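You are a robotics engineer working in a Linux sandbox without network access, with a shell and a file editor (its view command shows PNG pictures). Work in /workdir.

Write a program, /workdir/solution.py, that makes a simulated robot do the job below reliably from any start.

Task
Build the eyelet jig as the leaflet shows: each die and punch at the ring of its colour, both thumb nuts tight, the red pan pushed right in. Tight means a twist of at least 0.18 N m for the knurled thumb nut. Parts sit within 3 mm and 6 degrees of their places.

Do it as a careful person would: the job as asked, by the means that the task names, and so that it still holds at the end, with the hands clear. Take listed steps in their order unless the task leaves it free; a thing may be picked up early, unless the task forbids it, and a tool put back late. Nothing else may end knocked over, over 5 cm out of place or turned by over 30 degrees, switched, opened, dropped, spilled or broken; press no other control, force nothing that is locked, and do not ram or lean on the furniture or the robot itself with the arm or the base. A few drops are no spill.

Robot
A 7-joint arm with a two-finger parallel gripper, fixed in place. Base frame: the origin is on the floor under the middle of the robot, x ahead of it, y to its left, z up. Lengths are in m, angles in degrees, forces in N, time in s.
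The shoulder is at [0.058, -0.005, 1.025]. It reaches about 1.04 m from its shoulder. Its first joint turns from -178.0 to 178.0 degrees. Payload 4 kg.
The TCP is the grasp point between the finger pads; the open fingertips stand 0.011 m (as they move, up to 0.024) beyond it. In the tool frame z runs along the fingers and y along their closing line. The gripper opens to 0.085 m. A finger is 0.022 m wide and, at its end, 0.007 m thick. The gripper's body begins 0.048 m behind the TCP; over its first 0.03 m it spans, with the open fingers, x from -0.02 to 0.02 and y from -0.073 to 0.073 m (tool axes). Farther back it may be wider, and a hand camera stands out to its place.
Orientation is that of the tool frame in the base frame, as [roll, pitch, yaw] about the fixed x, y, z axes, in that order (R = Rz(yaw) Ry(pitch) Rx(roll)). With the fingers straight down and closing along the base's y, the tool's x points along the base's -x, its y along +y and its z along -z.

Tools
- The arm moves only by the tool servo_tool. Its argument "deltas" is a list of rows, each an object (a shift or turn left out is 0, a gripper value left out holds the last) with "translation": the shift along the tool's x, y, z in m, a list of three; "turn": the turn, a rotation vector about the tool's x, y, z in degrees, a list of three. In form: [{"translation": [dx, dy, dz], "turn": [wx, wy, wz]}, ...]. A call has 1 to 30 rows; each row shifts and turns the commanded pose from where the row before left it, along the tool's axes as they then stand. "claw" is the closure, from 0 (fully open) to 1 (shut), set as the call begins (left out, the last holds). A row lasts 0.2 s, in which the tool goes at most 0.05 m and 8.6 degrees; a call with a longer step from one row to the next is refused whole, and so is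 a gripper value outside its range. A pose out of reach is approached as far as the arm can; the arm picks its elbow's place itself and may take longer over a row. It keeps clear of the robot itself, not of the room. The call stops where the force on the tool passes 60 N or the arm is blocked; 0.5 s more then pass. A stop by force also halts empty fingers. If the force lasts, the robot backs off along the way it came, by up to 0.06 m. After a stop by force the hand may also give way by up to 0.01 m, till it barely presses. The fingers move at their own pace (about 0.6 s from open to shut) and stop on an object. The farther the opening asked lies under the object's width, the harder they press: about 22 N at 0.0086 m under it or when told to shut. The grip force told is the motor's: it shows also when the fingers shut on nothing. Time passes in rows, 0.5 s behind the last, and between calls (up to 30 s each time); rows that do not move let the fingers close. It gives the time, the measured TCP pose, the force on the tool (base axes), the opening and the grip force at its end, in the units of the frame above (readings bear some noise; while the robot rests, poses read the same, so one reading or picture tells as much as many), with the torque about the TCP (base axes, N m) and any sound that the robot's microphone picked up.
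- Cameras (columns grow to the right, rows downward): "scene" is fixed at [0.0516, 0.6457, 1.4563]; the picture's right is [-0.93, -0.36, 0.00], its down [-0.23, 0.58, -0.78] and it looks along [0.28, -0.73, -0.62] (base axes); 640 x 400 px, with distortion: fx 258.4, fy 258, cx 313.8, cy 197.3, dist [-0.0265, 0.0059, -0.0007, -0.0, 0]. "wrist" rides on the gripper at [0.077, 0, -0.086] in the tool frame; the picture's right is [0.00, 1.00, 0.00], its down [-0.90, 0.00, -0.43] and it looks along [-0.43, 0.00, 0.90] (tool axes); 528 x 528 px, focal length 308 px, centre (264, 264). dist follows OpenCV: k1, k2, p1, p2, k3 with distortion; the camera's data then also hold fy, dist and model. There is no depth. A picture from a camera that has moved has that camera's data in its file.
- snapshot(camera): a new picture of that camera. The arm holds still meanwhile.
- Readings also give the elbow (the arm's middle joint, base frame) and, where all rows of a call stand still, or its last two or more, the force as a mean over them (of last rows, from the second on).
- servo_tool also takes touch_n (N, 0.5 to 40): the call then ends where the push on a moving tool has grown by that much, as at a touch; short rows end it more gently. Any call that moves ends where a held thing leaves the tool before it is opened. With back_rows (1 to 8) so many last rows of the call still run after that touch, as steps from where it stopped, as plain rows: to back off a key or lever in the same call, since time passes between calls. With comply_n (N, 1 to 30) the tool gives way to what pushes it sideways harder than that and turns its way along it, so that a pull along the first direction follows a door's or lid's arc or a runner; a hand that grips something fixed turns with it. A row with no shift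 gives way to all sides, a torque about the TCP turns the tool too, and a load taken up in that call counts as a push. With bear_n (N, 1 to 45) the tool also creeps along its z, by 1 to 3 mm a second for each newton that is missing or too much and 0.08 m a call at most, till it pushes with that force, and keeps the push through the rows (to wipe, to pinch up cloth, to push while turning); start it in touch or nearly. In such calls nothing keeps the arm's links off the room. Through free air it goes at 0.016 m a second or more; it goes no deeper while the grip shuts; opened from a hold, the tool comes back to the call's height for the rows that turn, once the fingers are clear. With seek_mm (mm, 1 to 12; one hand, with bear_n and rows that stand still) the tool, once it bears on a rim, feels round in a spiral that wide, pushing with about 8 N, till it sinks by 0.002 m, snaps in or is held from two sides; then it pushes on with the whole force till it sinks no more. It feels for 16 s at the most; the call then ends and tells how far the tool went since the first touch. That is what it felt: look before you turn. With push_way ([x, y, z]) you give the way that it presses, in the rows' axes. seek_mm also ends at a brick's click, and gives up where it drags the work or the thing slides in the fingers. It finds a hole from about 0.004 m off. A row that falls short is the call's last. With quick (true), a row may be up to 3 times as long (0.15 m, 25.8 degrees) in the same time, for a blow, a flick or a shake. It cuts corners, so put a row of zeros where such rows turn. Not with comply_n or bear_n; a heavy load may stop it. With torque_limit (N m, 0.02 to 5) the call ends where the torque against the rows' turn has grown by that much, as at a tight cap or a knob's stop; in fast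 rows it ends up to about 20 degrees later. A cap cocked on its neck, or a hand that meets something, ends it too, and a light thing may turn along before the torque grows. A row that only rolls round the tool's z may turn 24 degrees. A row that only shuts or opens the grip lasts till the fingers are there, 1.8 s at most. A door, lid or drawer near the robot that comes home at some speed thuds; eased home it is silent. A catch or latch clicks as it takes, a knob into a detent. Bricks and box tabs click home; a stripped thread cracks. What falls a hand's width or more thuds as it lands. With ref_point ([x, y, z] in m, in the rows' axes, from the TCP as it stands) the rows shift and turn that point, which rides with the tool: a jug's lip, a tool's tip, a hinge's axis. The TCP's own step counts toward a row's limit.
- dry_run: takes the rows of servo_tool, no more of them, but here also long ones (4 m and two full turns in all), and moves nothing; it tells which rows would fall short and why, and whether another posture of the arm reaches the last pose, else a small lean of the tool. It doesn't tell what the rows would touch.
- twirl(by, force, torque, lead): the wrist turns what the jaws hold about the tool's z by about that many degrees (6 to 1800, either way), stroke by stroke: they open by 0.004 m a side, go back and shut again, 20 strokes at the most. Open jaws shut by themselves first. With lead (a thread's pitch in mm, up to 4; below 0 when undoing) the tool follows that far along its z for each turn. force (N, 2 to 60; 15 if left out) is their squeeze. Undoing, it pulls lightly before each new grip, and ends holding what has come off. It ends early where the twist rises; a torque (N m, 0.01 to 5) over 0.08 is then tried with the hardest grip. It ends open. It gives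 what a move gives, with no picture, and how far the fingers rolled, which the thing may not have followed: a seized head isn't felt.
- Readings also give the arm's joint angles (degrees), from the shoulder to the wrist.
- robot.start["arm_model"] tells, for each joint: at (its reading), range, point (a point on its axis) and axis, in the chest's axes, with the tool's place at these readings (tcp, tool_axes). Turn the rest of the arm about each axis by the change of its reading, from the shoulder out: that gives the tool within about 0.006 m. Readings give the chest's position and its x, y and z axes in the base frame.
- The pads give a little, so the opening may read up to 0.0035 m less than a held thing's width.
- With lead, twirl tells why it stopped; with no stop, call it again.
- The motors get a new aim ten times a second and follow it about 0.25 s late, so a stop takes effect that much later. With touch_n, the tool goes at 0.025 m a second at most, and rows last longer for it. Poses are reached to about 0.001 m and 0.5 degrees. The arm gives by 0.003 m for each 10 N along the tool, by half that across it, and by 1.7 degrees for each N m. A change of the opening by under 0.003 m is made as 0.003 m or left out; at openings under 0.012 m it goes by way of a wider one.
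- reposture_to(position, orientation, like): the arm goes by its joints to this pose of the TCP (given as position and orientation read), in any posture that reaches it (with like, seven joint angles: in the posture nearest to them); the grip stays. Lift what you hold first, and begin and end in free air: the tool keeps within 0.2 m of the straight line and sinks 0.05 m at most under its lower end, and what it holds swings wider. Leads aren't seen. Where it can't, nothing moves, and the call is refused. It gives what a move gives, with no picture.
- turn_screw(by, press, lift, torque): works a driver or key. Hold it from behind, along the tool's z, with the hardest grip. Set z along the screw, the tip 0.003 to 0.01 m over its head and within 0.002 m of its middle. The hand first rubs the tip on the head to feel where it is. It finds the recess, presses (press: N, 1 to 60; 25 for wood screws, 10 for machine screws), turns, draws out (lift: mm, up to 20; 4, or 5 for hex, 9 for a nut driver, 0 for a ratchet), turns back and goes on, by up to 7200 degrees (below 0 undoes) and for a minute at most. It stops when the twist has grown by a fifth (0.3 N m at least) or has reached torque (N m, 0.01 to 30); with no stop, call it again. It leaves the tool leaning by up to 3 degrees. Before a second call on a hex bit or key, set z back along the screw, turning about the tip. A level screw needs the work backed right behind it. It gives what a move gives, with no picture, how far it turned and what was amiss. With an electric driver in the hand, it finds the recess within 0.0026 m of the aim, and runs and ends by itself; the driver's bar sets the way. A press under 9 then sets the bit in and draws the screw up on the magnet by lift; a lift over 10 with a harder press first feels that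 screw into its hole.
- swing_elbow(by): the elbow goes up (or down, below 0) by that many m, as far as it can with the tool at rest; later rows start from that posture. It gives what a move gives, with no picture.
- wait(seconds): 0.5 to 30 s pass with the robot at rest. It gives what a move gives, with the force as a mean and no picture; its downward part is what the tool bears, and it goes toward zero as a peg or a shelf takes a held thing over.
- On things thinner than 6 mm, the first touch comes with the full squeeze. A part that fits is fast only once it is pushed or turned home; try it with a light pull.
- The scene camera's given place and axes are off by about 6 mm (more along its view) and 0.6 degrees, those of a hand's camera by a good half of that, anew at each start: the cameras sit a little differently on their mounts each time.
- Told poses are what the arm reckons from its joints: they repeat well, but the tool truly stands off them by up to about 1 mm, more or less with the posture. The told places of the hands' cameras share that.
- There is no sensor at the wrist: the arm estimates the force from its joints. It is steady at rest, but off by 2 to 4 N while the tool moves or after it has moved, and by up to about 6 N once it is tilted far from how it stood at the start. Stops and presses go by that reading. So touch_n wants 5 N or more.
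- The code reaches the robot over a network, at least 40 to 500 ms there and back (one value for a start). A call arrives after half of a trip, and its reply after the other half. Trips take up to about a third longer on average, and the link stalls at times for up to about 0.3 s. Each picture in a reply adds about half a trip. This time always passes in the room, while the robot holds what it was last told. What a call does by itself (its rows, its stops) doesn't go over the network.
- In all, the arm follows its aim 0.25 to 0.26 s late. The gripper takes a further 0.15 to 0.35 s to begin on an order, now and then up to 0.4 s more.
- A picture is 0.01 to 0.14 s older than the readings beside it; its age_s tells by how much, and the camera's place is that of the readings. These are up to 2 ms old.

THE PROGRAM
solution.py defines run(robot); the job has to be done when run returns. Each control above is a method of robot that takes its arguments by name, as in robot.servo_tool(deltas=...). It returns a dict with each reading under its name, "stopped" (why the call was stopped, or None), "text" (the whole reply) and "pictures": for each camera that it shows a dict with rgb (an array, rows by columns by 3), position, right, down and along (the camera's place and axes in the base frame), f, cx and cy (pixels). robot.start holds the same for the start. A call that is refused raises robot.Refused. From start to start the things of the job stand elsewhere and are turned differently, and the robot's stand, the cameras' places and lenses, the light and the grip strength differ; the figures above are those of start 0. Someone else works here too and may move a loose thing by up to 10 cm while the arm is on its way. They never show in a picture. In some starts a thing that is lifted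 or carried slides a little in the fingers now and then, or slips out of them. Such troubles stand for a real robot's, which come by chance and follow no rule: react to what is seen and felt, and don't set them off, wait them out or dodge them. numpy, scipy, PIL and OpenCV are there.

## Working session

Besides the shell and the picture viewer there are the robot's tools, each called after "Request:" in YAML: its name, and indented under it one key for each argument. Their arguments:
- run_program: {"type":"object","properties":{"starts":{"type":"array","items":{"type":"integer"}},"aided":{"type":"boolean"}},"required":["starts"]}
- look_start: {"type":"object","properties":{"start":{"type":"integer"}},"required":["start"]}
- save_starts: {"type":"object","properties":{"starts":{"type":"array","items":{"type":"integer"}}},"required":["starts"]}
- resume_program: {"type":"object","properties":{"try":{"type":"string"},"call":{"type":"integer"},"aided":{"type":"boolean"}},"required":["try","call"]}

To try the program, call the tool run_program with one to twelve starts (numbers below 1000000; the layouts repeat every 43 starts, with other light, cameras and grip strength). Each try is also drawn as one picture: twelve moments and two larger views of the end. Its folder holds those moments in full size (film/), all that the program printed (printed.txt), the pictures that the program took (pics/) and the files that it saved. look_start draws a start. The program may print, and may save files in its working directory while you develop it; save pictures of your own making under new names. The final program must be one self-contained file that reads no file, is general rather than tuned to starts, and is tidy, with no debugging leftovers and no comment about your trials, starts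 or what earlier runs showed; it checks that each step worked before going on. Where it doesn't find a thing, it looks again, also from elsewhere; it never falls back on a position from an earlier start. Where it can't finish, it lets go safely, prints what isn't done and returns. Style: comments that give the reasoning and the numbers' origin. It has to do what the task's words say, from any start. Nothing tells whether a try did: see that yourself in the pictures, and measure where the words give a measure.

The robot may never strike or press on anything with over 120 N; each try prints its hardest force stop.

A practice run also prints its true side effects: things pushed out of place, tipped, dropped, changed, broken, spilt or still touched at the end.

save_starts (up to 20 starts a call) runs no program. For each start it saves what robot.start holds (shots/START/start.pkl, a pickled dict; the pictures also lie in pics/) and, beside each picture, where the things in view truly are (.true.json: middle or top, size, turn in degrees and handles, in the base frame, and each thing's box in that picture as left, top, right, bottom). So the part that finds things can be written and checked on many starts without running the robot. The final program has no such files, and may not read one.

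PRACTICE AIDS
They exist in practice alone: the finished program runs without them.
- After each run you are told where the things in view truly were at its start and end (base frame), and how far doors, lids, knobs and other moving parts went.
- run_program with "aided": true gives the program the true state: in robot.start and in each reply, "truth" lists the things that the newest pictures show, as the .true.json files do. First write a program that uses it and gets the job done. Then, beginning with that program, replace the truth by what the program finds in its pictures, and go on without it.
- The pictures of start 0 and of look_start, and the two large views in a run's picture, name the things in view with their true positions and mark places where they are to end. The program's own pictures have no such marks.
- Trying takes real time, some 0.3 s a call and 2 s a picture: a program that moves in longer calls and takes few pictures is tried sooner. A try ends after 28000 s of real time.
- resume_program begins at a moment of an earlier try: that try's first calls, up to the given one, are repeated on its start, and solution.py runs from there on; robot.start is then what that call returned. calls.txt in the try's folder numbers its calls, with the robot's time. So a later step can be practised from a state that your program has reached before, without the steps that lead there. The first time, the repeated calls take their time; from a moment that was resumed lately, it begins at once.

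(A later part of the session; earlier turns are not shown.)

```bash
cd /workdir; wc -l src/*.py; cat src/h_job.py
```

```text
   208 src/a_base.py
    77 src/b_kit.py
   214 src/c_view.py
   323 src/d_find.py
   164 src/e_arm.py
   424 src/f_plan.py
   289 src/g_bench.py
   466 src/h_job.py
  2165 total


# ---------------------------------------------------------------------------
# The job
# ---------------------------------------------------------------------------

PITCH = 1.25  # mm; the studs are M8
TIGHT = 0.2  # N m; the task's 0.18 and a tenth more
TIGHTEST = 0.35  # N m; more than the pads can put on the knurl


class Job(Bench):
    """The handling of the parts."""

    def __init__(self, arm):
        super().__init__(arm)
        self.spot = None  # where the hand is at work
        self.width = None  # the opening on the held part
        self.origin = None  # where the held part was taken

    def move(self, p, R=None, **options):
        stop = self.arm.line(p, R, **options)
        if stop:
            raise Setback(stop)

    def lost(self):
        """Whether the fingers have shut further than the held part lets them."""
        return self.arm.width < self.width - 4 * MM

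    def hover(self, grasp):
        """Goes to where the fingers start toward a part, and has a last look."""
        self.spot = grasp.p
        self.go(grasp.p - grasp.R[:, 2] * HOVER, grasp.R)
        self.arm.grip(grasp.width + PLAY)
        return self.arm.look()

    def take(self, part, grasp):
        """Comes along the tool's axis and grips the part."""
        arm = self.arm
        p, R = grasp.pose_for(part)
        self.move(p - R[:, 2] * HOVER * 0.7, R)
        arm.trim()
        self.move(p, step=4 * MM, touch_n=TOUCH + 2)
        arm.trim()
        self.width = arm.grip(0)
        # The pads give by up to 3.5 mm.
        if not -4 * MM < self.width - grasp.width < 2.5 * MM:
            arm.grip(grasp.width + PLAY)
            raise Setback(f"the fingers missed the {part}")
        # The fingers have drawn the part to their middle.
        held = part.at((part.p - arm.p) @ arm.R, grasp.held.R)
        self.held = held.at(np.r_[held.p[0], grasp.held.p[1], held.p[2]])

    def seize(self, part, grasp):
        """Grips a loose part. It is looked at before and after, as it may be moved at any time."""
        arm, view, others = self.arm, self.hover(grasp), self.things(part)
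        upright = part.kind not in LARGE and abs(part.R[2, 2]) > 0.99
        score, found = fit(carried(grasp.held, grasp.p, grasp.R), [view], others, 4 * MM,
                           ROUND if upright else spread(4, 2), freedom_of(3, 3, yaw=0 if upright else 3))
        if not recognised(score, found, [view], others):
            raise Setback(f"the {part} is not where it was")
        self.take(found, grasp)
        score, found = fit(self.in_hand[0], [arm.look()], others, 2 * MM, ROUND,
                           freedom_of(0.7, 0.7, yaw=0))
        if score < 0.3:
            self.let_go()
            raise Setback(f"the {part} has moved")
        self.held = found.at((found.p - arm.p) @ arm.R, self.held.R)

    def rim_round(self, part):
        """The top of the pan or block in which a part stands, else the bench's height."""
        return max([stand.skin[:, 2].max() for stand in self.loose if stand.kind in FLOORS
                    and stand is not part and stands_on(part, stand)], default=self.base.p[2])

    def plan(self, part, goals):
        """A transfer that keeps the fingers above the rim round the part, or else any."""
        for floor in dict.fromkeys([self.rim_round(part), self.base.p[2]]):
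            plan = plan_transfer(part, goals, self.arm, self.room(self.things(part)), floor)
            if plan:
                return plan
        return None

    def pick(self, part, grasp):
        self.seize(part, grasp)
        self.loose.remove(part)
        self.origin = Goal(self.in_hand[0], from_above(LIFT))
        sunk = self.rim_round(part) - part.skin[:, 2].min()
        self.move(self.arm.aim_p + UP * max(sunk + 6 * MM, HEADROOM), step=6 * MM)

    def check_hold(self, view):
        """Sees how the part sits in the fingers now. False if it can't be made out."""
        arm = self.arm
        if self.lost():
            raise Setback(f"the {self.held} slipped out")
        score, part = fit_held(self.in_hand[0], view, self.things(), self.width)
        if score > 0.4:
            self.held = part.at((part.p - arm.p) @ arm.R, arm.R.T @ part.R)
        return score > 0.4

    def let_go(self):
        """Opens the fingers and draws them up far enough for a look."""
        arm = self.arm
        arm.grip(min(self.width + PLAY, OPEN))
        self.held = None
        self.move(arm.aim_p + UP * 0.04, step=0.01)
        if arm.strain(arm.aim_p + UP * 0.015, arm.aim_R) < np.inf:
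            self.move(arm.aim_p + UP * 0.015)

    def vantages(self, p, R):
        """Shifts up from this pose for a look at the held part past the studs, the best first.

        They leave room for a slide in the pads. Close over its seat, a black part can't be told
        from the dark hole behind it.
        """
        least = 0.03 if self.held.kind == "punch" or self.held.colour == "black" else 0.012

        def drawback(rise):
            part, eye = carried(self.held, p + UP * rise, R), p + UP * rise + R @ CAMERA
            hidden = self.base.shape.hides(self.base.local(part.skin), self.base.local(eye), 2 * MM)
            return hidden.mean() > 0.2, rise < least and self.held.kind != "pan", rise

        rises = [rise for rise in (0.012, 0.03, 0.06) if self.arm.strain(p + UP * rise, R) < np.inf]
        return [UP * rise for rise in sorted([0] + rises, key=drawback)]

    def line_up(self, goal, on_base):
        """Brings the held part to the start of the goal's way. The part and the base are seen in
        one picture, so that the camera's remaining error cancels."""
        arm, was = self.arm, self.base
        self.spot = goal.part.middle
        p, R = pose_for(self.held, goal.part)
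        vantages = self.vantages(p + goal.way[-1], R)
        self.go(p + goal.way[-1] + vantages[0], R)
        for _ in range(3):
            view = arm.look()
            while not self.check_hold(view):
                if len(vantages) == 1:
                    raise Setback(f"the {self.held} has shifted in the fingers")
                vantages.pop(0)
                self.move(p + goal.way[-1] + vantages[0], step=8 * MM)
                view = arm.look()
            part = goal.part
            if on_base:
                self.check_base(view)
                part = part.at(self.base.world(was.local(part.p)), self.base.R @ was.R.T @ part.R)
            p, R = pose_for(self.held, part)
            above = p + goal.way[-1] + vantages[0]
            shift, turn = norm(above - arm.p), norm(turn_of(R @ arm.R.T))
            if turn > 0.05:
                grasp = Grasp(carried(self.held, p, R), p, R, self.width, 0)
                if placing_cost(grasp, goal, arm, self.room(self.things())) == np.inf:
                    raise Setback(f"the {self.held} has turned in the fingers")
            self.move(above, R, step=5 * MM)
            if shift < 2.5 * MM and turn < 0.03:
                break
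            arm.trim()
        if vantages[0].any():
            self.move(p + goal.way[-1], step=5 * MM, touch_n=TOUCH)
        arm.trim()
        return p

    def put_down(self, goal):
        arm, drop = self.arm, goal.part.skin[:, 2].min() - self.base.p[2]
        p = self.line_up(goal, on_base=False)
        arm.line(p - UP * 3 * MM * (drop < MM), step=2 * MM, touch_n=TOUCH)
        part = self.in_hand[0]
        if arm.p[2] > p[2] + 5 * MM:
            self.move(p + goal.way[-1])
            raise Setback(f"something is under the {part}")
        self.let_go()
        part = part.at(np.r_[part.p[:2], goal.part.p[2] - drop], goal.part.R)
        score, found = fit(part, [arm.look()], self.things(),
                           freedom=freedom_of(yaw=3 * (part.kind in LARGE)))
        self.loose.append(found)
        if goal.part.tilt > 1 or score < 0.55:
            self.look_round(found.middle)

    def spots_for(self, part, tilts, keep_free=(), drop=0.0):
        taken = [thing.skin for thing in self.things(part)] + [self.base.world(FOOTPRINT)]
        if self.seats[0].short is None:
            taken.append(self.base.world(LANE))
        return resting_goals(part, tilts, drop, self.ground, np.vstack([*taken, *keep_free]), self.arm)

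    def riders(self, part):
        return [other for other in self.loose
                if part.kind in FLOORS and other is not part and stands_on(other, part)]

    def put_aside(self, part, keep_free=()):
        """Moves a part to free bench, upright if the hand can turn it so far. False if it can't."""
        if self.riders(part):
            return self.put_aside(self.riders(part)[0], keep_free)
        # A part on its head takes two turns; a die falls on to its side from 125 degrees and less.
        ways = [(105, 1.5), (105, 4)] if part.tilt > 135 else [(0, 0)]
        ways += [(min((tilt for tilt, _ in RESTS[part.kind]), key=lambda tilt: abs(tilt - part.tilt)), 0)]
        for tilt, drop in dict.fromkeys(ways):
            # A part that stays the same way up has to go somewhere else.
            there = [part.skin] * (abs(tilt - part.tilt) < 20)
            goals = self.spots_for(part, [tilt], [*keep_free, *there], drop * MM)
            plan = self.plan(part, goals)
            if plan:
                self.pick(part, plan[0])
                self.put_down(plan[1])
                return True
        return False

    def clear_round(self, thing, keep_free):
        """Moves the nearest loose part that can be moved away from a thing."""
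        near = [(thing.distance(part.skin).min(), part) for part in self.loose
                if part is not thing and part.kind != "block"]
        keep_free = keep_free + [thing.middle + lattice(*[spread(0.06, 0.01)] * 2, [0])]
        return any(gap < 0.07 and self.put_aside(part, keep_free)
                   for gap, part in sorted(near, key=lambda pair: pair[0]))

    def slide(self, site, grasp):
        """The base is too heavy to lift at arm's length; it is eased by 2 mm and slid."""
        arm = self.arm
        self.seize(self.base, grasp)
        poses = [pose_for(self.held, stop) for stop in sliding(self.in_hand[0], site)]
        # Friction keeps the arm about 5 mm behind its aim, so it goes on by as much and comes back.
        stop = (arm.follow([(p + UP * 2 * MM, R) for p, R in poses])
                or arm.line(2 * arm.aim_p - np.r_[arm.p[:2], arm.aim_p[2]]) or arm.line(poses[-1][0]))
        now = self.in_hand[0]
        self.base = now.at(np.r_[now.p[:2], self.base.p[2]], rot(2, now.yaw))
        self.spot = self.base.p
        self.let_go()
        if stop:
            raise Setback(stop)
        self.look_round(self.base.p)

    def hemmed_in(self, part, site):
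        """Whether the base at this site would leave the upright hand no way to a long part."""
        room = self.room([site])
        return part.kind in LARGE and all(
            room.crowding([hand(grasp.p, grasp.R, grasp.width + PLAY)]) == np.inf
            for grasp in grasps(part, self.arm, self.base.p[2], [0])[:4])

    def make_way(self, shunned=()):
        """Takes one step toward a base within reach, a free lane for the pan, and room round the
        `shunned` parts, if there is need."""
        fixed = [part for part in self.loose if part.kind == "block" or part in shunned]
        parts = [part for part in self.loose if part not in fixed]
        aboard = self.room(self.seated())
        plan = plan_site(self.base, self.seats[0].short is None, fixed, shunned, parts, self.ground,
                         self.arm, self.room(fixed), aboard)
        if plan is None:
            raise Setback("there is no room to build in")
        site, swept, lane = plan
        blockers = [part for part in parts if in_the_way(part, swept)
                    or (part.kind != "pan" and in_the_way(part, lane))
                    or (len(swept) and self.hemmed_in(part, site))]
        if not blockers and not len(swept):
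            return False
        if any(self.put_aside(part, [swept, lane]) for part in blockers):
            return True
        grasp = not blockers and plan_slide(self.base, site, self.arm, self.room(self.loose), aboard)
        if grasp:
            self.slide(site, grasp)
        elif not (any(self.clear_round(thing, [swept, lane]) for thing in blockers or [self.base])
                  or not shunned and self.draw_back_from(blockers)):
            raise Setback("the way for the base can't be cleared")
        return True

    def draw_back_from(self, parts):
        """Takes a step toward sliding the base off from one of the parts that lies close by it."""
        near = [part for part in parts if self.base.distance(part.skin).min() < 0.06
                and part.skin[:, 2].min() < self.base.p[2] + 3 * MM]
        return bool(near) and self.make_way(near[:1])

    def offset(self, seat):
        """How far the held part is short of its place and aside of it, by the arm's reckoning."""
        off = (self.in_hand[0].p - seat.part(self.base).p) @ self.base.R
        return off @ seat.way, norm(np.cross(off, seat.way))

    def drive(self, seat):
        """Pushes the held part in till it bears, feeling for the hole where it meets a rim.
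        True if it bears where it should, give or take a slide that the pictures misjudged."""
        arm, way, before = self.arm, self.base.R @ seat.way, np.inf
        # A nut stops on the thread's start; the stud's tip is 4.7 mm higher.
        near = {"nut": THREAD + 2.7 * MM, "pan": 2 * MM}.get(seat.kind, 3.5 * MM)
        while True:
            # A leaning hand gives way before the force is up, and then just falls behind its aim.
            arm.line(arm.aim_p - way * (self.offset(seat)[0] + 5 * MM), step=2.5 * MM, touch_n=TOUCH)
            short, aside = self.offset(seat)
            if self.lost():
                raise Setback(f"the {self.held} slipped out")
            # A punch is too long for feeling round: its tip would stick and twist it in the pads.
            if seat.kind == "punch" or not near < short < before - 1.5 * MM:
                break
            arm.seek(-way)
            # The arm gives by 2.5 mm under the push.
            self.move(arm.aim_p + way * 3 * MM)
            before = short
        behind = (arm.p - arm.aim_p) @ way
        if behind > MM:
            self.move(arm.aim_p + way * behind)
        # What is this far in drops home by itself when it is let go.
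        enough = near if seat.kind in ("nut", "pan") else 7 * MM
        return -7 * MM < short < enough and aside < 3.5 * MM

    def inspect(self, seat, short):
        """Lets go, and sees that the part stays where the arm felt it. A nut is only felt."""
        self.let_go()
        view, seat.short = self.arm.look(), short
        self.check_base(view)
        others = self.things(seat)
        in_sight = len(view.outline(seat.part(self.base), others)[0]) > 25
        if seat.kind != "nut" and in_sight and seat.measure(self.base, [view], others, [0]) is None:
            raise Setback(f"the {seat.kind} is not in its seat")

    def fit_in(self, part, grasp, goal, seat):
        self.pick(part, grasp)
        # A picture tells least about the way toward the camera, so later tries feel along that.
        for nudge in (0, 0, 1.3, -1.3):
            p = self.line_up(goal, on_base=True)
            if nudge:
                self.move(self.arm.aim_p + level(bearing(self.arm.R[:, 0])) * nudge * MM)
                self.arm.trim()
            if seat.kind == "pan":
                self.move(p + goal.way[-2], step=8 * MM, touch_n=TOUCH)
                self.arm.trim()
            if self.drive(seat):
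                self.inspect(seat, THREAD if seat.kind == "nut" else 0.0)
                seat.done = seat.kind != "nut"
                return
            for shift in goal.way[-2:]:
                self.move(p + shift, step=8 * MM)
        raise Setback(f"the {part} does not go in")

    def fasten(self, seat):
        """Grips a part that is in its seat but not home, and turns or pushes it home."""
        arm, part, room = self.arm, seat.part(self.base, seat.short), self.room(self.things(seat))
        costs = [(grasp.cost + taking_cost(grasp, arm, room, 0) + norm(grasp.R - arm.R) / 4, grasp)
                 for grasp in grasps(part, arm, part.p[2], [0])]
        cost, grasp = min(costs, key=lambda pair: pair[0], default=(np.inf, None))
        if cost == np.inf:
            raise Setback(f"the {part} is out of reach")
        self.check_base(self.hover(grasp))
        short, seat.short = seat.short, None
        self.take(part.at(seat.part(self.base, short).p, grasp.R @ grasp.held.R), grasp)
        seat.short = short
        try:
            home = self.screw_down(seat) if seat.kind == "nut" else self.drive(seat)
        except Setback:
            home = False
        if not home:
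            self.let_go()
            raise Setback(f"the {part} does not go home")
        self.inspect(seat, 0.0)
        seat.done = True

    def screw_down(self, seat):
        """Runs the nut down, counting its turns. True if it took the twist, on the bridge."""
        arm = self.arm
        for _ in range(6):
            # The hand follows the thread down to the reckoned end, and no further.
            turns = seat.short / MM / PITCH
            by, lead = (min(turns * 360 + 120, 1080), PITCH) if turns > 0.25 else (360, 0)
            rolled, tight = arm.twirl(by, TIGHT, lead)
            seat.short = max(seat.short - rolled / 360 * PITCH * MM, 0.0)
            # The hand drifts by a millimetre or two in each call.
            self.move(seat.part(self.base, seat.short).p + UP * self.held.p[2],
                      tool_frame(bearing(arm.R[:, 0])))
            arm.trim()
            if tight and seat.short < 2 * MM:
                arm.twirl(45, TIGHTEST, 0)
                return True
        return False

    def step(self):
        """Takes the next step of the leaflet, or one that makes it possible."""
        stage = self.stage()
        if self.arm.astray():
            self.rise(self.arm.azimuth(self.arm.p))
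        for seat in stage:
            if seat.short is not None:
                return self.fasten(seat)
        if self.make_way():
            return
        parts = [part for part in self.loose if any(seat.takes(part) for seat in stage)]
        if not parts:
            raise Setback(f"no {stage[0].kind} is to be seen")
        # A far part needs a leaning hand, which has more room before its fellow is in.
        parts.sort(key=lambda part: -norm(part.p - self.arm.shoulder))
        for part, seat in itertools.product(parts, stage):
            if seat.takes(part) and not self.riders(part):
                plan = self.plan(part, seat.goals(self.base))
                if plan:
                    return self.fit_in(part, *plan, seat)
        if not (any(self.put_aside(part) or self.clear_round(part, []) for part in parts)
                or self.draw_back_from(parts)):
            raise Setback(f"the {parts[0]} can't be gripped")

    def back_off(self):
        """Sees whether the hand still holds its part, and draws it up or back, whichever is freer."""
        arm, room = self.arm, self.room(self.things())
        if self.held:
            arm.grip(0)
            if self.lost():
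                self.held, self.spot = None, arm.p

        def freedom(way):
            return min(room.gaps(hand(arm.p + way * far, arm.R, arm.width)).min()
                       for far in (0.01, 0.02, 0.03, 0.04))

        if arm.aim_p[2] - self.base.p[2] < 0.15:
            way = max((UP, -arm.aim_R[:, 2]), key=freedom)
            arm.line(arm.aim_p + way * 0.04, step=4 * MM, touch_n=TOUCH + 2)

    def set_down(self):
        """Sets the held part on free bench any way up, by touch, as its hold may be in doubt."""
        arm, part = self.arm, self.in_hand[0]
        grasp, room = Grasp(part, arm.p, arm.R, self.width, 0), self.room(self.things())
        goals = (goal for tilts in ([0], [90, -90], [180])
                 for goal in self.spots_for(part, tilts, drop=MM * (tilts != [0]))
                 if placing_cost(grasp, goal, arm, room) < np.inf)
        goal = next(goals, self.origin)
        p, R = pose_for(self.held, goal.part)
        self.spot = goal.part.middle
        self.go(p + UP * 0.02, R)
        arm.line(p - UP * 2 * MM, step=2 * MM, touch_n=TOUCH)
        self.loose += self.in_hand
        self.let_go()

    def recover(self):
        self.back_off()
        spots = [self.spot]
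        if self.held:
            self.set_down()
            spots += [self.spot] * int(norm((self.spot - spots[0])[:2]) > 0.06)
        for spot in reversed(spots):
            self.look_round(spot)


def run(robot):
    job = Job(Arm(robot))
    trouble, setbacks = False, 0
    # Ten seats take some twenty rounds with all the clearing and turning that may be needed.
    for _ in range(80):
        try:
            if job.ground is None:
                job.survey(job.calibrate())
                job.spot = job.base.p
            elif trouble:
                job.recover()
            elif job.stage():
                todo = job.stage()
                job.step()
                setbacks *= todo == job.stage()
            elif job.confirm():
                print("The jig is built.")
                return
            trouble = False
        except (Setback, robot.Refused) as why:
            print(f"Setback: {why}")
            trouble, setbacks = True, setbacks + (3 if job.ground and job.missing() else 1)
            job.arm.mishaps.append((job.arm.p, job.arm.R))
            if setbacks > 8:
                break
    try:
        if job.held:
            job.back_off()
        if job.held:
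            job.set_down()
    except (Setback, robot.Refused) as why:
        print(f"Setback: {why}")
    job.arm.line(job.arm.aim_p + UP * 0.08)
    print("Not done:", ", ".join(f"{seat.colour} {seat.kind}" for seat in job.seats if not seat.done))
```

```bash
cd /workdir; cat src/a_base.py src/b_kit.py src/c_view.py
```

```text
import functools
import itertools
import math

import cv2
import numpy as np
from scipy import ndimage
from scipy.spatial import KDTree
from scipy.spatial.transform import Rotation

MM = 0.001
UP = np.array([0.0, 0.0, 1.0])


# ---------------------------------------------------------------------------
# Geometry
# ---------------------------------------------------------------------------

def rot(axis, degrees):
    """Rotation matrix about axis 0, 1 or 2."""
    c, s = math.cos(math.radians(degrees)), math.sin(math.radians(degrees))
    i, j = (axis + 1) % 3, (axis + 2) % 3
    m = np.eye(3)
    m[i, i], m[i, j], m[j, i], m[j, j] = c, -s, s, c
    return m


def turned(vector):
    """Rotation matrix of a rotation vector in radians."""
    return cv2.Rodrigues(np.array(vector, float))[0]


def turn_of(matrix):
    return Rotation.from_matrix(matrix).as_rotvec()


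def wrap(degrees):
    return (degrees + 180.0) % 360.0 - 180.0


def bearing(vector):
    return math.degrees(math.atan2(vector[1], vector[0]))


def level(degrees):
    """The level unit vector of a bearing."""
    return rot(2, degrees)[:, 0]


def norm(vector):
    return float(np.linalg.norm(vector))


def tool_frame(heading, tilt=0.0):
    """Fingers down with the camera toward `heading`; a positive tilt raises the camera."""
    return rot(2, heading) @ rot(1, -tilt) @ np.diag([1.0, -1.0, -1.0])


def lattice(*axes):
    """All combinations of the values given for each axis, one to a row."""
    return np.stack(np.meshgrid(*axes, indexing="ij"), -1).reshape(-1, len(axes)).astype(float)


def spread(reach, step):
    count = int(round(reach / step))
    return np.arange(-count, count + 1) * step


class Shape:
    """A rigid body made of upright cylinders and boxes, with the edges that a camera sees.

    Sizes are given in mm. A cylinder is (x, y, radius, z0, z1), a box (x0, x1, y0, y1, z0, z1),
    a ring (x, y, radius, z) and a line its two ends. Points are set along the edges every `step`
    and over the boxes' faces every `mesh`.
    """

    def __init__(self, cylinders=(), boxes=(), rings=(), lines=(), step=2.0, mesh=9.0):
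        self.cylinders = np.array(cylinders, float).reshape(-1, 5) * MM
        self.boxes = np.array(boxes, float).reshape(-1, 3, 2) * MM
        self.step = step * MM
        points, tangents = [np.zeros((0, 3))], [np.zeros((0, 3))]
        for x, y, radius, z in rings:
            a = np.linspace(0, 2 * np.pi, max(16, int(2 * np.pi * radius / step)), endpoint=False)
            points.append(np.c_[x + radius * np.cos(a), y + radius * np.sin(a), 0 * a + z] * MM)
            tangents.append(np.c_[-np.sin(a), np.cos(a), 0 * a])
        for ends in lines:
            a, b = np.array(ends, float) * MM
            count = max(2, int(norm(b - a) / self.step))
            points.append(a + np.outer((np.arange(count) + 0.5) / count, b - a))
            tangents.append(np.tile((b - a) / norm(b - a), (count, 1)))
        self.points, self.tangents = np.vstack(points), np.vstack(tangents)
        self.pieces = self._pieces(mesh * MM)
        self.skin = np.vstack(self.pieces)
        low, high = self.skin.min(0), self.skin.max(0)
        self.middle, self.radius = (low + high) / 2, norm(high - low) / 2

    def _pieces(self, mesh):
        """Points on each cylinder and box, close enough together to stand for it in a clash."""
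        pieces = []
        for x, y, radius, z0, z1 in self.cylinders:
            a, z = lattice(np.arange(12) * np.pi / 6,
                           np.linspace(z0, z1, 2 + int((z1 - z0) / max(radius, 8 * MM)))).T
            pieces.append(np.c_[x + radius * np.cos(a), y + radius * np.sin(a), z])
        for box in self.boxes:
            grid = lattice(*[np.linspace(lo, hi, 2 + int((hi - lo) / mesh)) for lo, hi in box])
            pieces.append(grid[(np.isclose(grid, box[:, 0]) | np.isclose(grid, box[:, 1])).any(1)])
        return pieces

    def edges(self, eye):
        """Edge points and their directions, with the cylinders' outlines as seen from `eye`."""
        points, tangents = [self.points], [self.tangents]
        for x, y, radius, z0, z1 in self.cylinders:
            away = math.hypot(eye[0] - x, eye[1] - y)
            if away > 3 * radius:
                count = max(2, int((z1 - z0) / self.step))
                z = z0 + (z1 - z0) * (np.arange(count) + 0.5) / count
                for side in (-1, 1):
                    a = math.atan2(eye[1] - y, eye[0] - x) + side * math.acos(radius / away)
                    points.append(np.c_[0 * z + x + radius * math.cos(a),
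                                        0 * z + y + radius * math.sin(a), z])
                    tangents.append(np.tile(UP, (count, 1)))
        return np.vstack(points), np.vstack(tangents)

    def hides(self, points, eye, grow):
        """Which sight lines from the points to the eye pass through the body, grown by `grow`."""
        ray = eye - points
        ray[np.abs(ray) < 1e-9] = 1e-9
        hidden = np.zeros(len(points), bool)
        for box in self.boxes:
            a, b = (box[:, 0] - grow - points) / ray, (box[:, 1] + grow - points) / ray
            hidden |= np.maximum(np.minimum(a, b).max(1), 0) < np.maximum(a, b).min(1)
        square = (ray[:, :2] ** 2).sum(1)
        for x, y, radius, z0, z1 in self.cylinders:
            off = points[:, :2] - (x, y)
            nearest = -(off * ray[:, :2]).sum(1) / square
            half = nearest ** 2 - ((off ** 2).sum(1) - (radius + grow) ** 2) / square
            half = np.sqrt(np.maximum(half, 0))
            a, b = (z0 - grow - points[:, 2]) / ray[:, 2], (z1 + grow - points[:, 2]) / ray[:, 2]
            enter = np.maximum(np.maximum(np.minimum(a, b), nearest - half), 0)
            hidden |= enter < np.minimum(np.maximum(a, b), nearest + half)
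        return hidden

    def distance(self, points):
        """Distance of each point from the body; below zero inside it."""
        def signed(*outs):
            outside = np.sqrt(sum(np.maximum(out, 0) ** 2 for out in outs))
            return (outside + np.minimum(functools.reduce(np.maximum, outs), 0)).min(0, initial=9)

        px, py, pz = points = np.ascontiguousarray(points.T)
        x, y, radius, z0, z1 = self.cylinders.T[..., None]
        low, high = self.boxes.T[..., None]
        return np.minimum(signed(np.hypot(px - x, py - y) - radius, np.maximum(z0 - pz, pz - z1)),
                          signed(*np.maximum(low - points[:, None], points[:, None] - high)))


def box_lines(x0, x1, y0, y1, z0, z1, trim=1.5):
    """The twelve edges of a box, short of its corners by `trim`."""
    lines = [((x0 + trim, y, z), (x1 - trim, y, z)) for y in (y0, y1) for z in (z0, z1)]
    lines += [((x, y0 + trim, z), (x, y1 - trim, z)) for x in (x0, x1) for z in (z0, z1)]
    if z1 - z0 > 4 * trim:
        lines += [((x, y, z0 + trim), (x, y, z1 - trim)) for x in (x0, x1) for y in (y0, y1)]
    return lines


def lathed(sections, rings=()):
    """A round part from its (radius, z0, z1) sections and further (radius, z) rings."""
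    rims = [(radius, z) for radius, z0, z1 in sections for z in (z0, z1)]
    return Shape(cylinders=[(0, 0, *section) for section in sections],
                 rings=[(0, 0, *ring) for ring in rims + list(rings)], step=1.5)


class Thing:
    """A shape at a pose. Its origin is the middle of its foot when it stands upright."""

    def __init__(self, kind, p, R=None, colour=None, shape=None):
        self.kind, self.colour, self.shape = kind, colour, shape or SHAPES[kind]
        self.p, self.R = np.array(p, float), np.eye(3) if R is None else R

    def __str__(self):
        return f"{self.colour} {self.kind}" if self.kind in ("die", "punch") else self.kind

    def at(self, p, R=None):
        return Thing(self.kind, p, self.R if R is None else R, self.colour, self.shape)

    def world(self, points):
        return np.asarray(points) @ self.R.T + self.p

    def local(self, points):
        return (np.asarray(points) - self.p) @ self.R

    def distance(self, points):
        return self.shape.distance(self.local(points))

    @property
    def middle(self):
        return self.world(self.shape.middle)

    @property
    def skin(self):
        return self.world(self.shape.skin)

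    @property
    def yaw(self):
        return bearing(self.R[:, 0])

    @property
    def tilt(self):
        return math.degrees(math.acos(np.clip(self.R[2, 2], -1, 1)))


# ---------------------------------------------------------------------------
# The kit. All sizes (mm) are measured on the parts.
# ---------------------------------------------------------------------------

# The base's x runs along its studs, from the brass ring to the black one; the pan's slot opens
# toward -y, behind an apron that is level with the slot's floor.
BASE_TOP, STUD_TOP, STUD_X, RING_X, SLOT_FACE, APRON_TOP = 36, 94, 66, 19, -37.5, 5
BASE_BODY = (-85, 85, -37.5, 37.5, 0, BASE_TOP)
APRON = (-34, 34, -62, -37.5, 0, APRON_TOP)
# The pan's origin is under the middle of its tray, its handle points toward -y.
TRAY = (-29, 29, -31, 31, 0, 14.5)
HANDLE = (-5.7, 5.7, -55.7, -31, 0, 14)
BRIDGE = (-82, 82, -14, 14, 0, 16)
BLOCK = (-45, 45, -45, 45, 0, 24)

PAN_HOME = (0, -5.2, APRON_TOP)  # against the back of its slot

SHAPES = {
    "base": Shape(
        cylinders=[(x, 0, *section) for x in (-STUD_X, STUD_X)
                   for section in ((4.7, BASE_TOP, 82), (3.1, 82, STUD_TOP))],
        boxes=[BASE_BODY, APRON],
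        rings=[(x, 0, radius, BASE_TOP) for x in (-RING_X, RING_X) for radius in (16.6, 7.0)],
        lines=box_lines(*BASE_BODY) + box_lines(*APRON), step=3.0),
    "pan": Shape(
        boxes=[(-29, 29, -31, 31, 0, 2), (-29, -27, -31, 31, 0, 14.5), (27, 29, -31, 31, 0, 14.5),
               (-29, 29, -31, -29, 0, 14.5), (-29, 29, 29, 31, 0, 14.5), HANDLE],
        lines=(box_lines(*TRAY, trim=4) + box_lines(*HANDLE)
               + box_lines(-27, 27, -29, 29, 2, 14.5, trim=4)[1:8:2])),
    "bridge": Shape(
        boxes=[BRIDGE], lines=box_lines(*BRIDGE), step=3.0,
        rings=[(side * x, 0, radius, z) for side in (-1, 1) for z in (0, 16)
               for x, radius in ((STUD_X, 5.15), (RING_X, 6.0))]),
    "block": Shape(boxes=[BLOCK], lines=box_lines(*BLOCK), step=3.0),
    "die": lathed([(6.4, 0, 11), (10.8, 11, 20.7)], rings=[(2.6, 20.7)]),
    "punch": lathed([(5.4, 0, 52.5), (9.8, 52.5, 63.5)]),
    "spacer": lathed([(9.2, 0, 29.8)], rings=[(5.35, 0), (5.35, 29.8)]),
    "nut": lathed([(8, 0, 5), (12.7, 5, 14)], rings=[(4.3, 0), (4.3, 14)]),
}
LARGE = ("base", "block", "pan", "bridge")  # all other kinds are round

# The hand, in the tool frame. The pads end 24 mm beyond the TCP when shut and swing back on
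# 57 mm links to 11 mm when open (the robot's data); the rest is measured from the side.
PAD_HALF = 11 * MM
OPEN = 0.085
CAMERA = np.array([0.077, 0.0, -0.086])


def fingertip(width):
    swing = max(width / 2 - 0.0063, 0.0)
    return 0.024 - 0.057 + math.sqrt(0.057 ** 2 - swing ** 2)


def finger_boxes(width):
    """Boxes (mm) round the fingers and their links at an opening."""
    inner, tip = width / 2 / MM, fingertip(width) / MM
    steps = [(11, 7.5, tip - 9, tip), (11, 13.5, tip - 28, tip - 9), (15, 17, tip - 42, tip - 28),
             (19, 31, tip - 56, tip - 42)]
    boxes = [(-x, x, *sorted((side * inner, side * (inner + thick))), z0, z1)
             for x, thick, z0, z1 in steps for side in (-1, 1)]
    span = min(75, inner + 48)
    boxes += [(-19, 19, *sorted((side * inner, side * span)), -48, tip - 56) for side in (-1, 1)]
    return boxes + [(-20, 20, -75, 75, -95, -48)]


@functools.cache
def hand_shape(width):
    """The whole hand up to the wrist joint, with 6 mm to spare round the camera and fittings."""
    fittings = [(59, 106, -23, 23, -131, -74), (35, 91, -51, 51, -181, -129),
                (-61, -35, -24, 24, -141, -79)]
    return Shape(boxes=finger_boxes(width) + fittings, cylinders=[(0, 0, 48, -340, -89)])


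def hand(p, R, width):
    return Thing("hand", p, R, shape=hand_shape(round(width, 3)))


# ---------------------------------------------------------------------------
# Pictures, and fitting shapes to their edges
# ---------------------------------------------------------------------------

EDGE = 0.035  # slope of log brightness per pixel that counts as half an edge; grain is a third

# Colours are judged against the green bench in the same picture, which cancels exposure and cast.
# Each hue is (log red - log green, log blue - log green) less the bench's, measured on the parts.
GREEN, BLUE, RED, WOOD, BRASS, GREY, BROWN, DARK, SEEN = (1 << bit for bit in range(9))
HUES = {GREEN: (0.0, 0.0), BLUE: (0.0, 0.2), RED: (0.7, 0.07), WOOD: (0.33, -0.19),
        BRASS: (0.32, -0.6), GREY: (0.145, 0.115), BROWN: (0.3, 0.0)}


def sample(image, pixels):
    """Look-up at an (n, m, 2) array of pixels; flags are not blended."""
    blend = cv2.INTER_NEAREST if image.dtype == np.uint16 else cv2.INTER_LINEAR
    return cv2.remap(image, pixels.astype(np.float32), None, blend, borderMode=cv2.BORDER_CONSTANT)


class View:
    """A wrist picture. `mount` is the camera's error on its bracket, shared by all views:
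    a shift (m) and a turn (rad) in the camera's own axes."""

    def __init__(self, picture, tool_p, tool_R, width, mount):
        self.rgb = picture["rgb"]
        self.told_eye = np.array(picture["position"], float)
        self.told_axes = np.array([picture["right"], picture["down"], picture["along"]], float).T
        self.focal = np.array([picture["f"], picture.get("fy", picture["f"])])
        self.centre = np.array([picture["cx"], picture["cy"]]) - 0.5
        self.radial = picture.get("dist", (0.0, 0.0))[:2]
        self.tool_p, self.tool_R, self.mount = tool_p, tool_R, mount
        # The logarithm makes an edge as strong in shadow as in light; the offset tames grain.
        self.log = cv2.GaussianBlur(np.log(self.rgb.astype(np.float32) + 25), (0, 0), 0.8)
        self.clear = self._clear_of_fingers(width)
        self.grain, self.flags = self._edge_directions(), self._colours()

    @property
    def eye(self):
        return self.told_eye + self.told_axes @ self.mount[:3]

    @property
    def axes(self):
        return self.told_axes @ turned(self.mount[3:])

    def project(self, points):
        seen = (points - self.eye) @ self.axes
        flat = seen[..., :2] / np.maximum(seen[..., 2:], 0.01)
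        if any(self.radial):
            r2 = np.minimum((flat ** 2).sum(-1, keepdims=True), 2.0)
            flat = flat * (1 + self.radial[0] * r2 + self.radial[1] * r2 ** 2)
        return flat * self.focal + self.centre

    def _clear_of_fingers(self, width):
        clear = np.zeros(self.rgb.shape[:2], np.float32)
        clear[4:-4, 4:-4] = 1
        # Until the mount is known, the fingers may stand some millimetres off in the picture.
        margin = np.array([-1.0, 1.0]) * (1.0 if self.mount.any() else 5.0)
        for box in np.reshape(finger_boxes(width), (-1, 3, 2)):
            corners = lattice(*(box + margin)) * MM @ self.tool_R.T + self.tool_p
            cv2.fillConvexPoly(clear, cv2.convexHull(self.project(corners).astype(np.int32)), 0)
        return clear

    def _edge_directions(self):
        """At each pixel (cos 2a, sin 2a) of the edge's normal; zero where the picture is flat."""
        dx = cv2.Sobel(self.log, -1, 1, 0, scale=0.125)
        dy = cv2.Sobel(self.log, -1, 0, 1, scale=0.125)
        xx, yy, xy = (dx * dx).sum(2), (dy * dy).sum(2), (dx * dy).sum(2)
        return np.dstack([xx - yy, 2 * xy]) / (xx + yy + EDGE ** 2)[..., None]

    def _colours(self):
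        """At each pixel the flag of the nearest hue, and whether it is dark."""
        hue = self.log[..., ::2] - self.log[..., 1:2]
        bench = (hue.max(2) < 0) & (hue.sum(2) < -0.16) & (self.clear > 0)
        if bench.sum() < 500:
            return np.zeros(bench.shape, np.uint16)
        hue -= np.median(hue[bench], axis=0)
        light = self.log[..., 1] - np.median(self.log[bench, 1])
        misfit = [((hue - np.float32(centre)) ** 2).sum(2) for centre in HUES.values()]
        flags = np.array(list(HUES))[np.argmin(misfit, axis=0)]
        # Burnt-out and very dark pixels have lost the cast, so they only look blue.
        flags[(flags == BLUE) & ((light > 0.25) | (light < -1.0))] = GREY
        # Black parts are under half as bright as the bench.
        flags |= DARK * ((light < -0.55) & (flags & (GREEN | GREY | BROWN) > 0))
        return ((flags | SEEN) * self.clear).astype(np.uint16)

    def shows(self, point):
        return sample(self.clear, self.project(point)[None, None])[0, 0] > 0.99

    def cover(self, things, grow=0):
        """The pixels that the things fill, grown by some pixels."""
        covered = np.zeros(self.flags.shape, np.uint8)
        for thing in things:
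            for piece in thing.shape.pieces:
                pixels = np.clip(np.round(self.project(thing.world(piece))), -5000, 5000)
                cv2.fillConvexPoly(covered, cv2.convexHull(pixels.astype(np.int32)), 1)
        return cv2.dilate(covered, np.ones((2 * grow + 1,) * 2, np.uint8)) > 0

    def unhidden(self, points, thing, others):
        """Which of these points of the thing none of the others hides."""
        eye, shown = self.eye, np.ones(len(points), bool)
        ray = (thing.middle - eye) / norm(thing.middle - eye)
        for other in others:
            toward = other.middle - eye
            aside = norm(toward - ray * (toward @ ray))
            if other is not thing and aside < other.shape.radius + thing.shape.radius:
                shown &= ~other.shape.hides(other.local(points), other.local(eye), -0.25 * MM)
        return shown

    def outline(self, thing, others=()):
        """The thing's edge points in sight (its own frame) and their normals in the picture."""
        eye = self.eye
        points, tangents = thing.shape.edges(thing.local(eye))
        shown = ~thing.shape.hides(points, thing.local(eye), -0.25 * MM)
        points, tangents = points[shown], tangents[shown]
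        placed = thing.world(points)
        pixels = self.project(placed)
        along = self.project(thing.world(points + tangents * MM)) - pixels
        length = np.linalg.norm(along, axis=1)
        # An edge that points at the camera has no direction in the picture.
        full = self.focal[0] * MM / np.linalg.norm(placed - eye, axis=1)
        shown = (sample(self.clear, pixels[None])[0] > 0.99) & (length > 0.35 * full)
        shown &= self.unhidden(placed, thing, others)
        normals = along[shown, ::-1] * (1, -1) / length[shown, None]
        return points[shown], normals

    def find_edges(self, pixels, normals, reach):
        """The strongest edge within `reach` pixels along each normal: its offset and weight."""
        steps = spread(reach + 1, 0.5)
        profile = sample(self.log, pixels[:, None] + normals[:, None] * steps[:, None])
        slope = np.linalg.norm(profile[:, 2:] - profile[:, :-2], axis=2)
        inner, steps = slope[:, 1:-1], steps[2:-2]
        peaks = (inner >= slope[:, :-2]) & (inner >= slope[:, 2:])
        best = (peaks * inner * np.exp(-0.7 * (steps / reach) ** 2)).argmax(1)
        rows = np.arange(len(best))
        left, top, right = slope[rows, best], slope[rows, best + 1], slope[rows, best + 2]
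        offset = steps[best] + 0.25 * (right - left) / np.maximum(2 * top - left - right, 1e-6)
        weight = peaks[rows, best] * top ** 2 / (top ** 2 + (2 * EDGE) ** 2)
        return np.clip(offset, -reach - 1, reach + 1), weight


def agreement(thing, views, others=(), shifts=np.zeros((1, 3)), doubt=10):
    """How well the thing's edges lie on edges of the pictures (0 to 1), for each shift.
    So many points as `doubt` count as misses, so that a scrap of edge proves little."""
    total, count = np.zeros(len(shifts)), 0
    for view in views:
        points, normals = view.outline(thing, others)
        if len(points) > 5:
            grain = sample(view.grain, view.project(thing.world(points) + shifts[:, None]))
            total += grain[..., 0] @ (normals[:, 0] ** 2 - normals[:, 1] ** 2)
            total += grain[..., 1] @ (2 * normals[:, 0] * normals[:, 1])
            count += len(points)
    return total / (count + doubt)


def matches(thing, views, others, reach):
    """For each view: edge points of the thing, the pixels where they show, normals, weights."""
    found = []
    for view in views:
        points, normals = view.outline(thing, others)
        if len(points) > 5:
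            pixels = view.project(thing.world(points))
            offset, weight = view.find_edges(pixels, normals, reach)
            found.append((view, points, pixels + normals * offset[:, None], normals, weight))
    return found


def moved(thing, change):
    """The thing shifted by change[:3] and turned about its middle by change[3:]."""
    R = turned(change[3:6]) @ thing.R
    return thing.at(thing.middle + change[:3] - R @ thing.shape.middle, R)


def settle_on(thing, found, freedom, scale, mount_freedom=None):
    """Least squares of the matched edges. The columns of `freedom` are the ways in which the
    pose may change, each as long as that change is likely to be; so for the camera's mount."""
    mount = found[0][0].mount
    start, count = mount.copy(), freedom.shape[1]
    weight = np.concatenate([match[4] for match in found])

    def misses(x):
        if mount_freedom is not None:
            mount[:] = start + mount_freedom @ x[count:]
        trial = moved(thing, freedom @ x[:count])
        return np.concatenate([((view.project(trial.world(points)) - pixels) * normals).sum(1)
                               for view, points, pixels, normals, _ in found])

    x = np.zeros(count + (0 if mount_freedom is None else mount_freedom.shape[1]))
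    miss = misses(x)
    slope = np.array([(misses(x + 0.01 * unit) - miss) / 0.01 for unit in np.eye(len(x))]).T
    for width in (3 * scale, 2 * scale, scale, scale):
        # Cauchy weights drop edges that belong to something else.
        w = weight / (1 + (miss / width) ** 2)
        x -= np.linalg.solve(slope.T @ (slope * w[:, None]) + np.eye(len(x)),
                             slope.T @ (w * miss) + x)
        miss = misses(x)
    return moved(thing, freedom @ x[:count])


def freedom_of(x=5.0, y=5.0, z=0.0, tip=0.0, yaw=5.0):
    """Likely errors of a pose, in mm and degrees, as the columns that settle_on takes."""
    sizes = np.r_[np.array([x, y, z]) * MM, np.radians([tip, tip, yaw])]
    return np.diag(sizes)[:, sizes > 0]


def refine(thing, views, others=(), freedom=freedom_of(), reaches=(3.0, 2.0, 1.5)):
    """The pose near the given one at which the thing's edges fit the pictures best."""
    others = [other for other in others if other is not thing]
    for reach in reaches:
        found = matches(thing, views, others, reach)
        if found:
            thing = settle_on(thing, found, freedom, reach / 3)
    return thing
```

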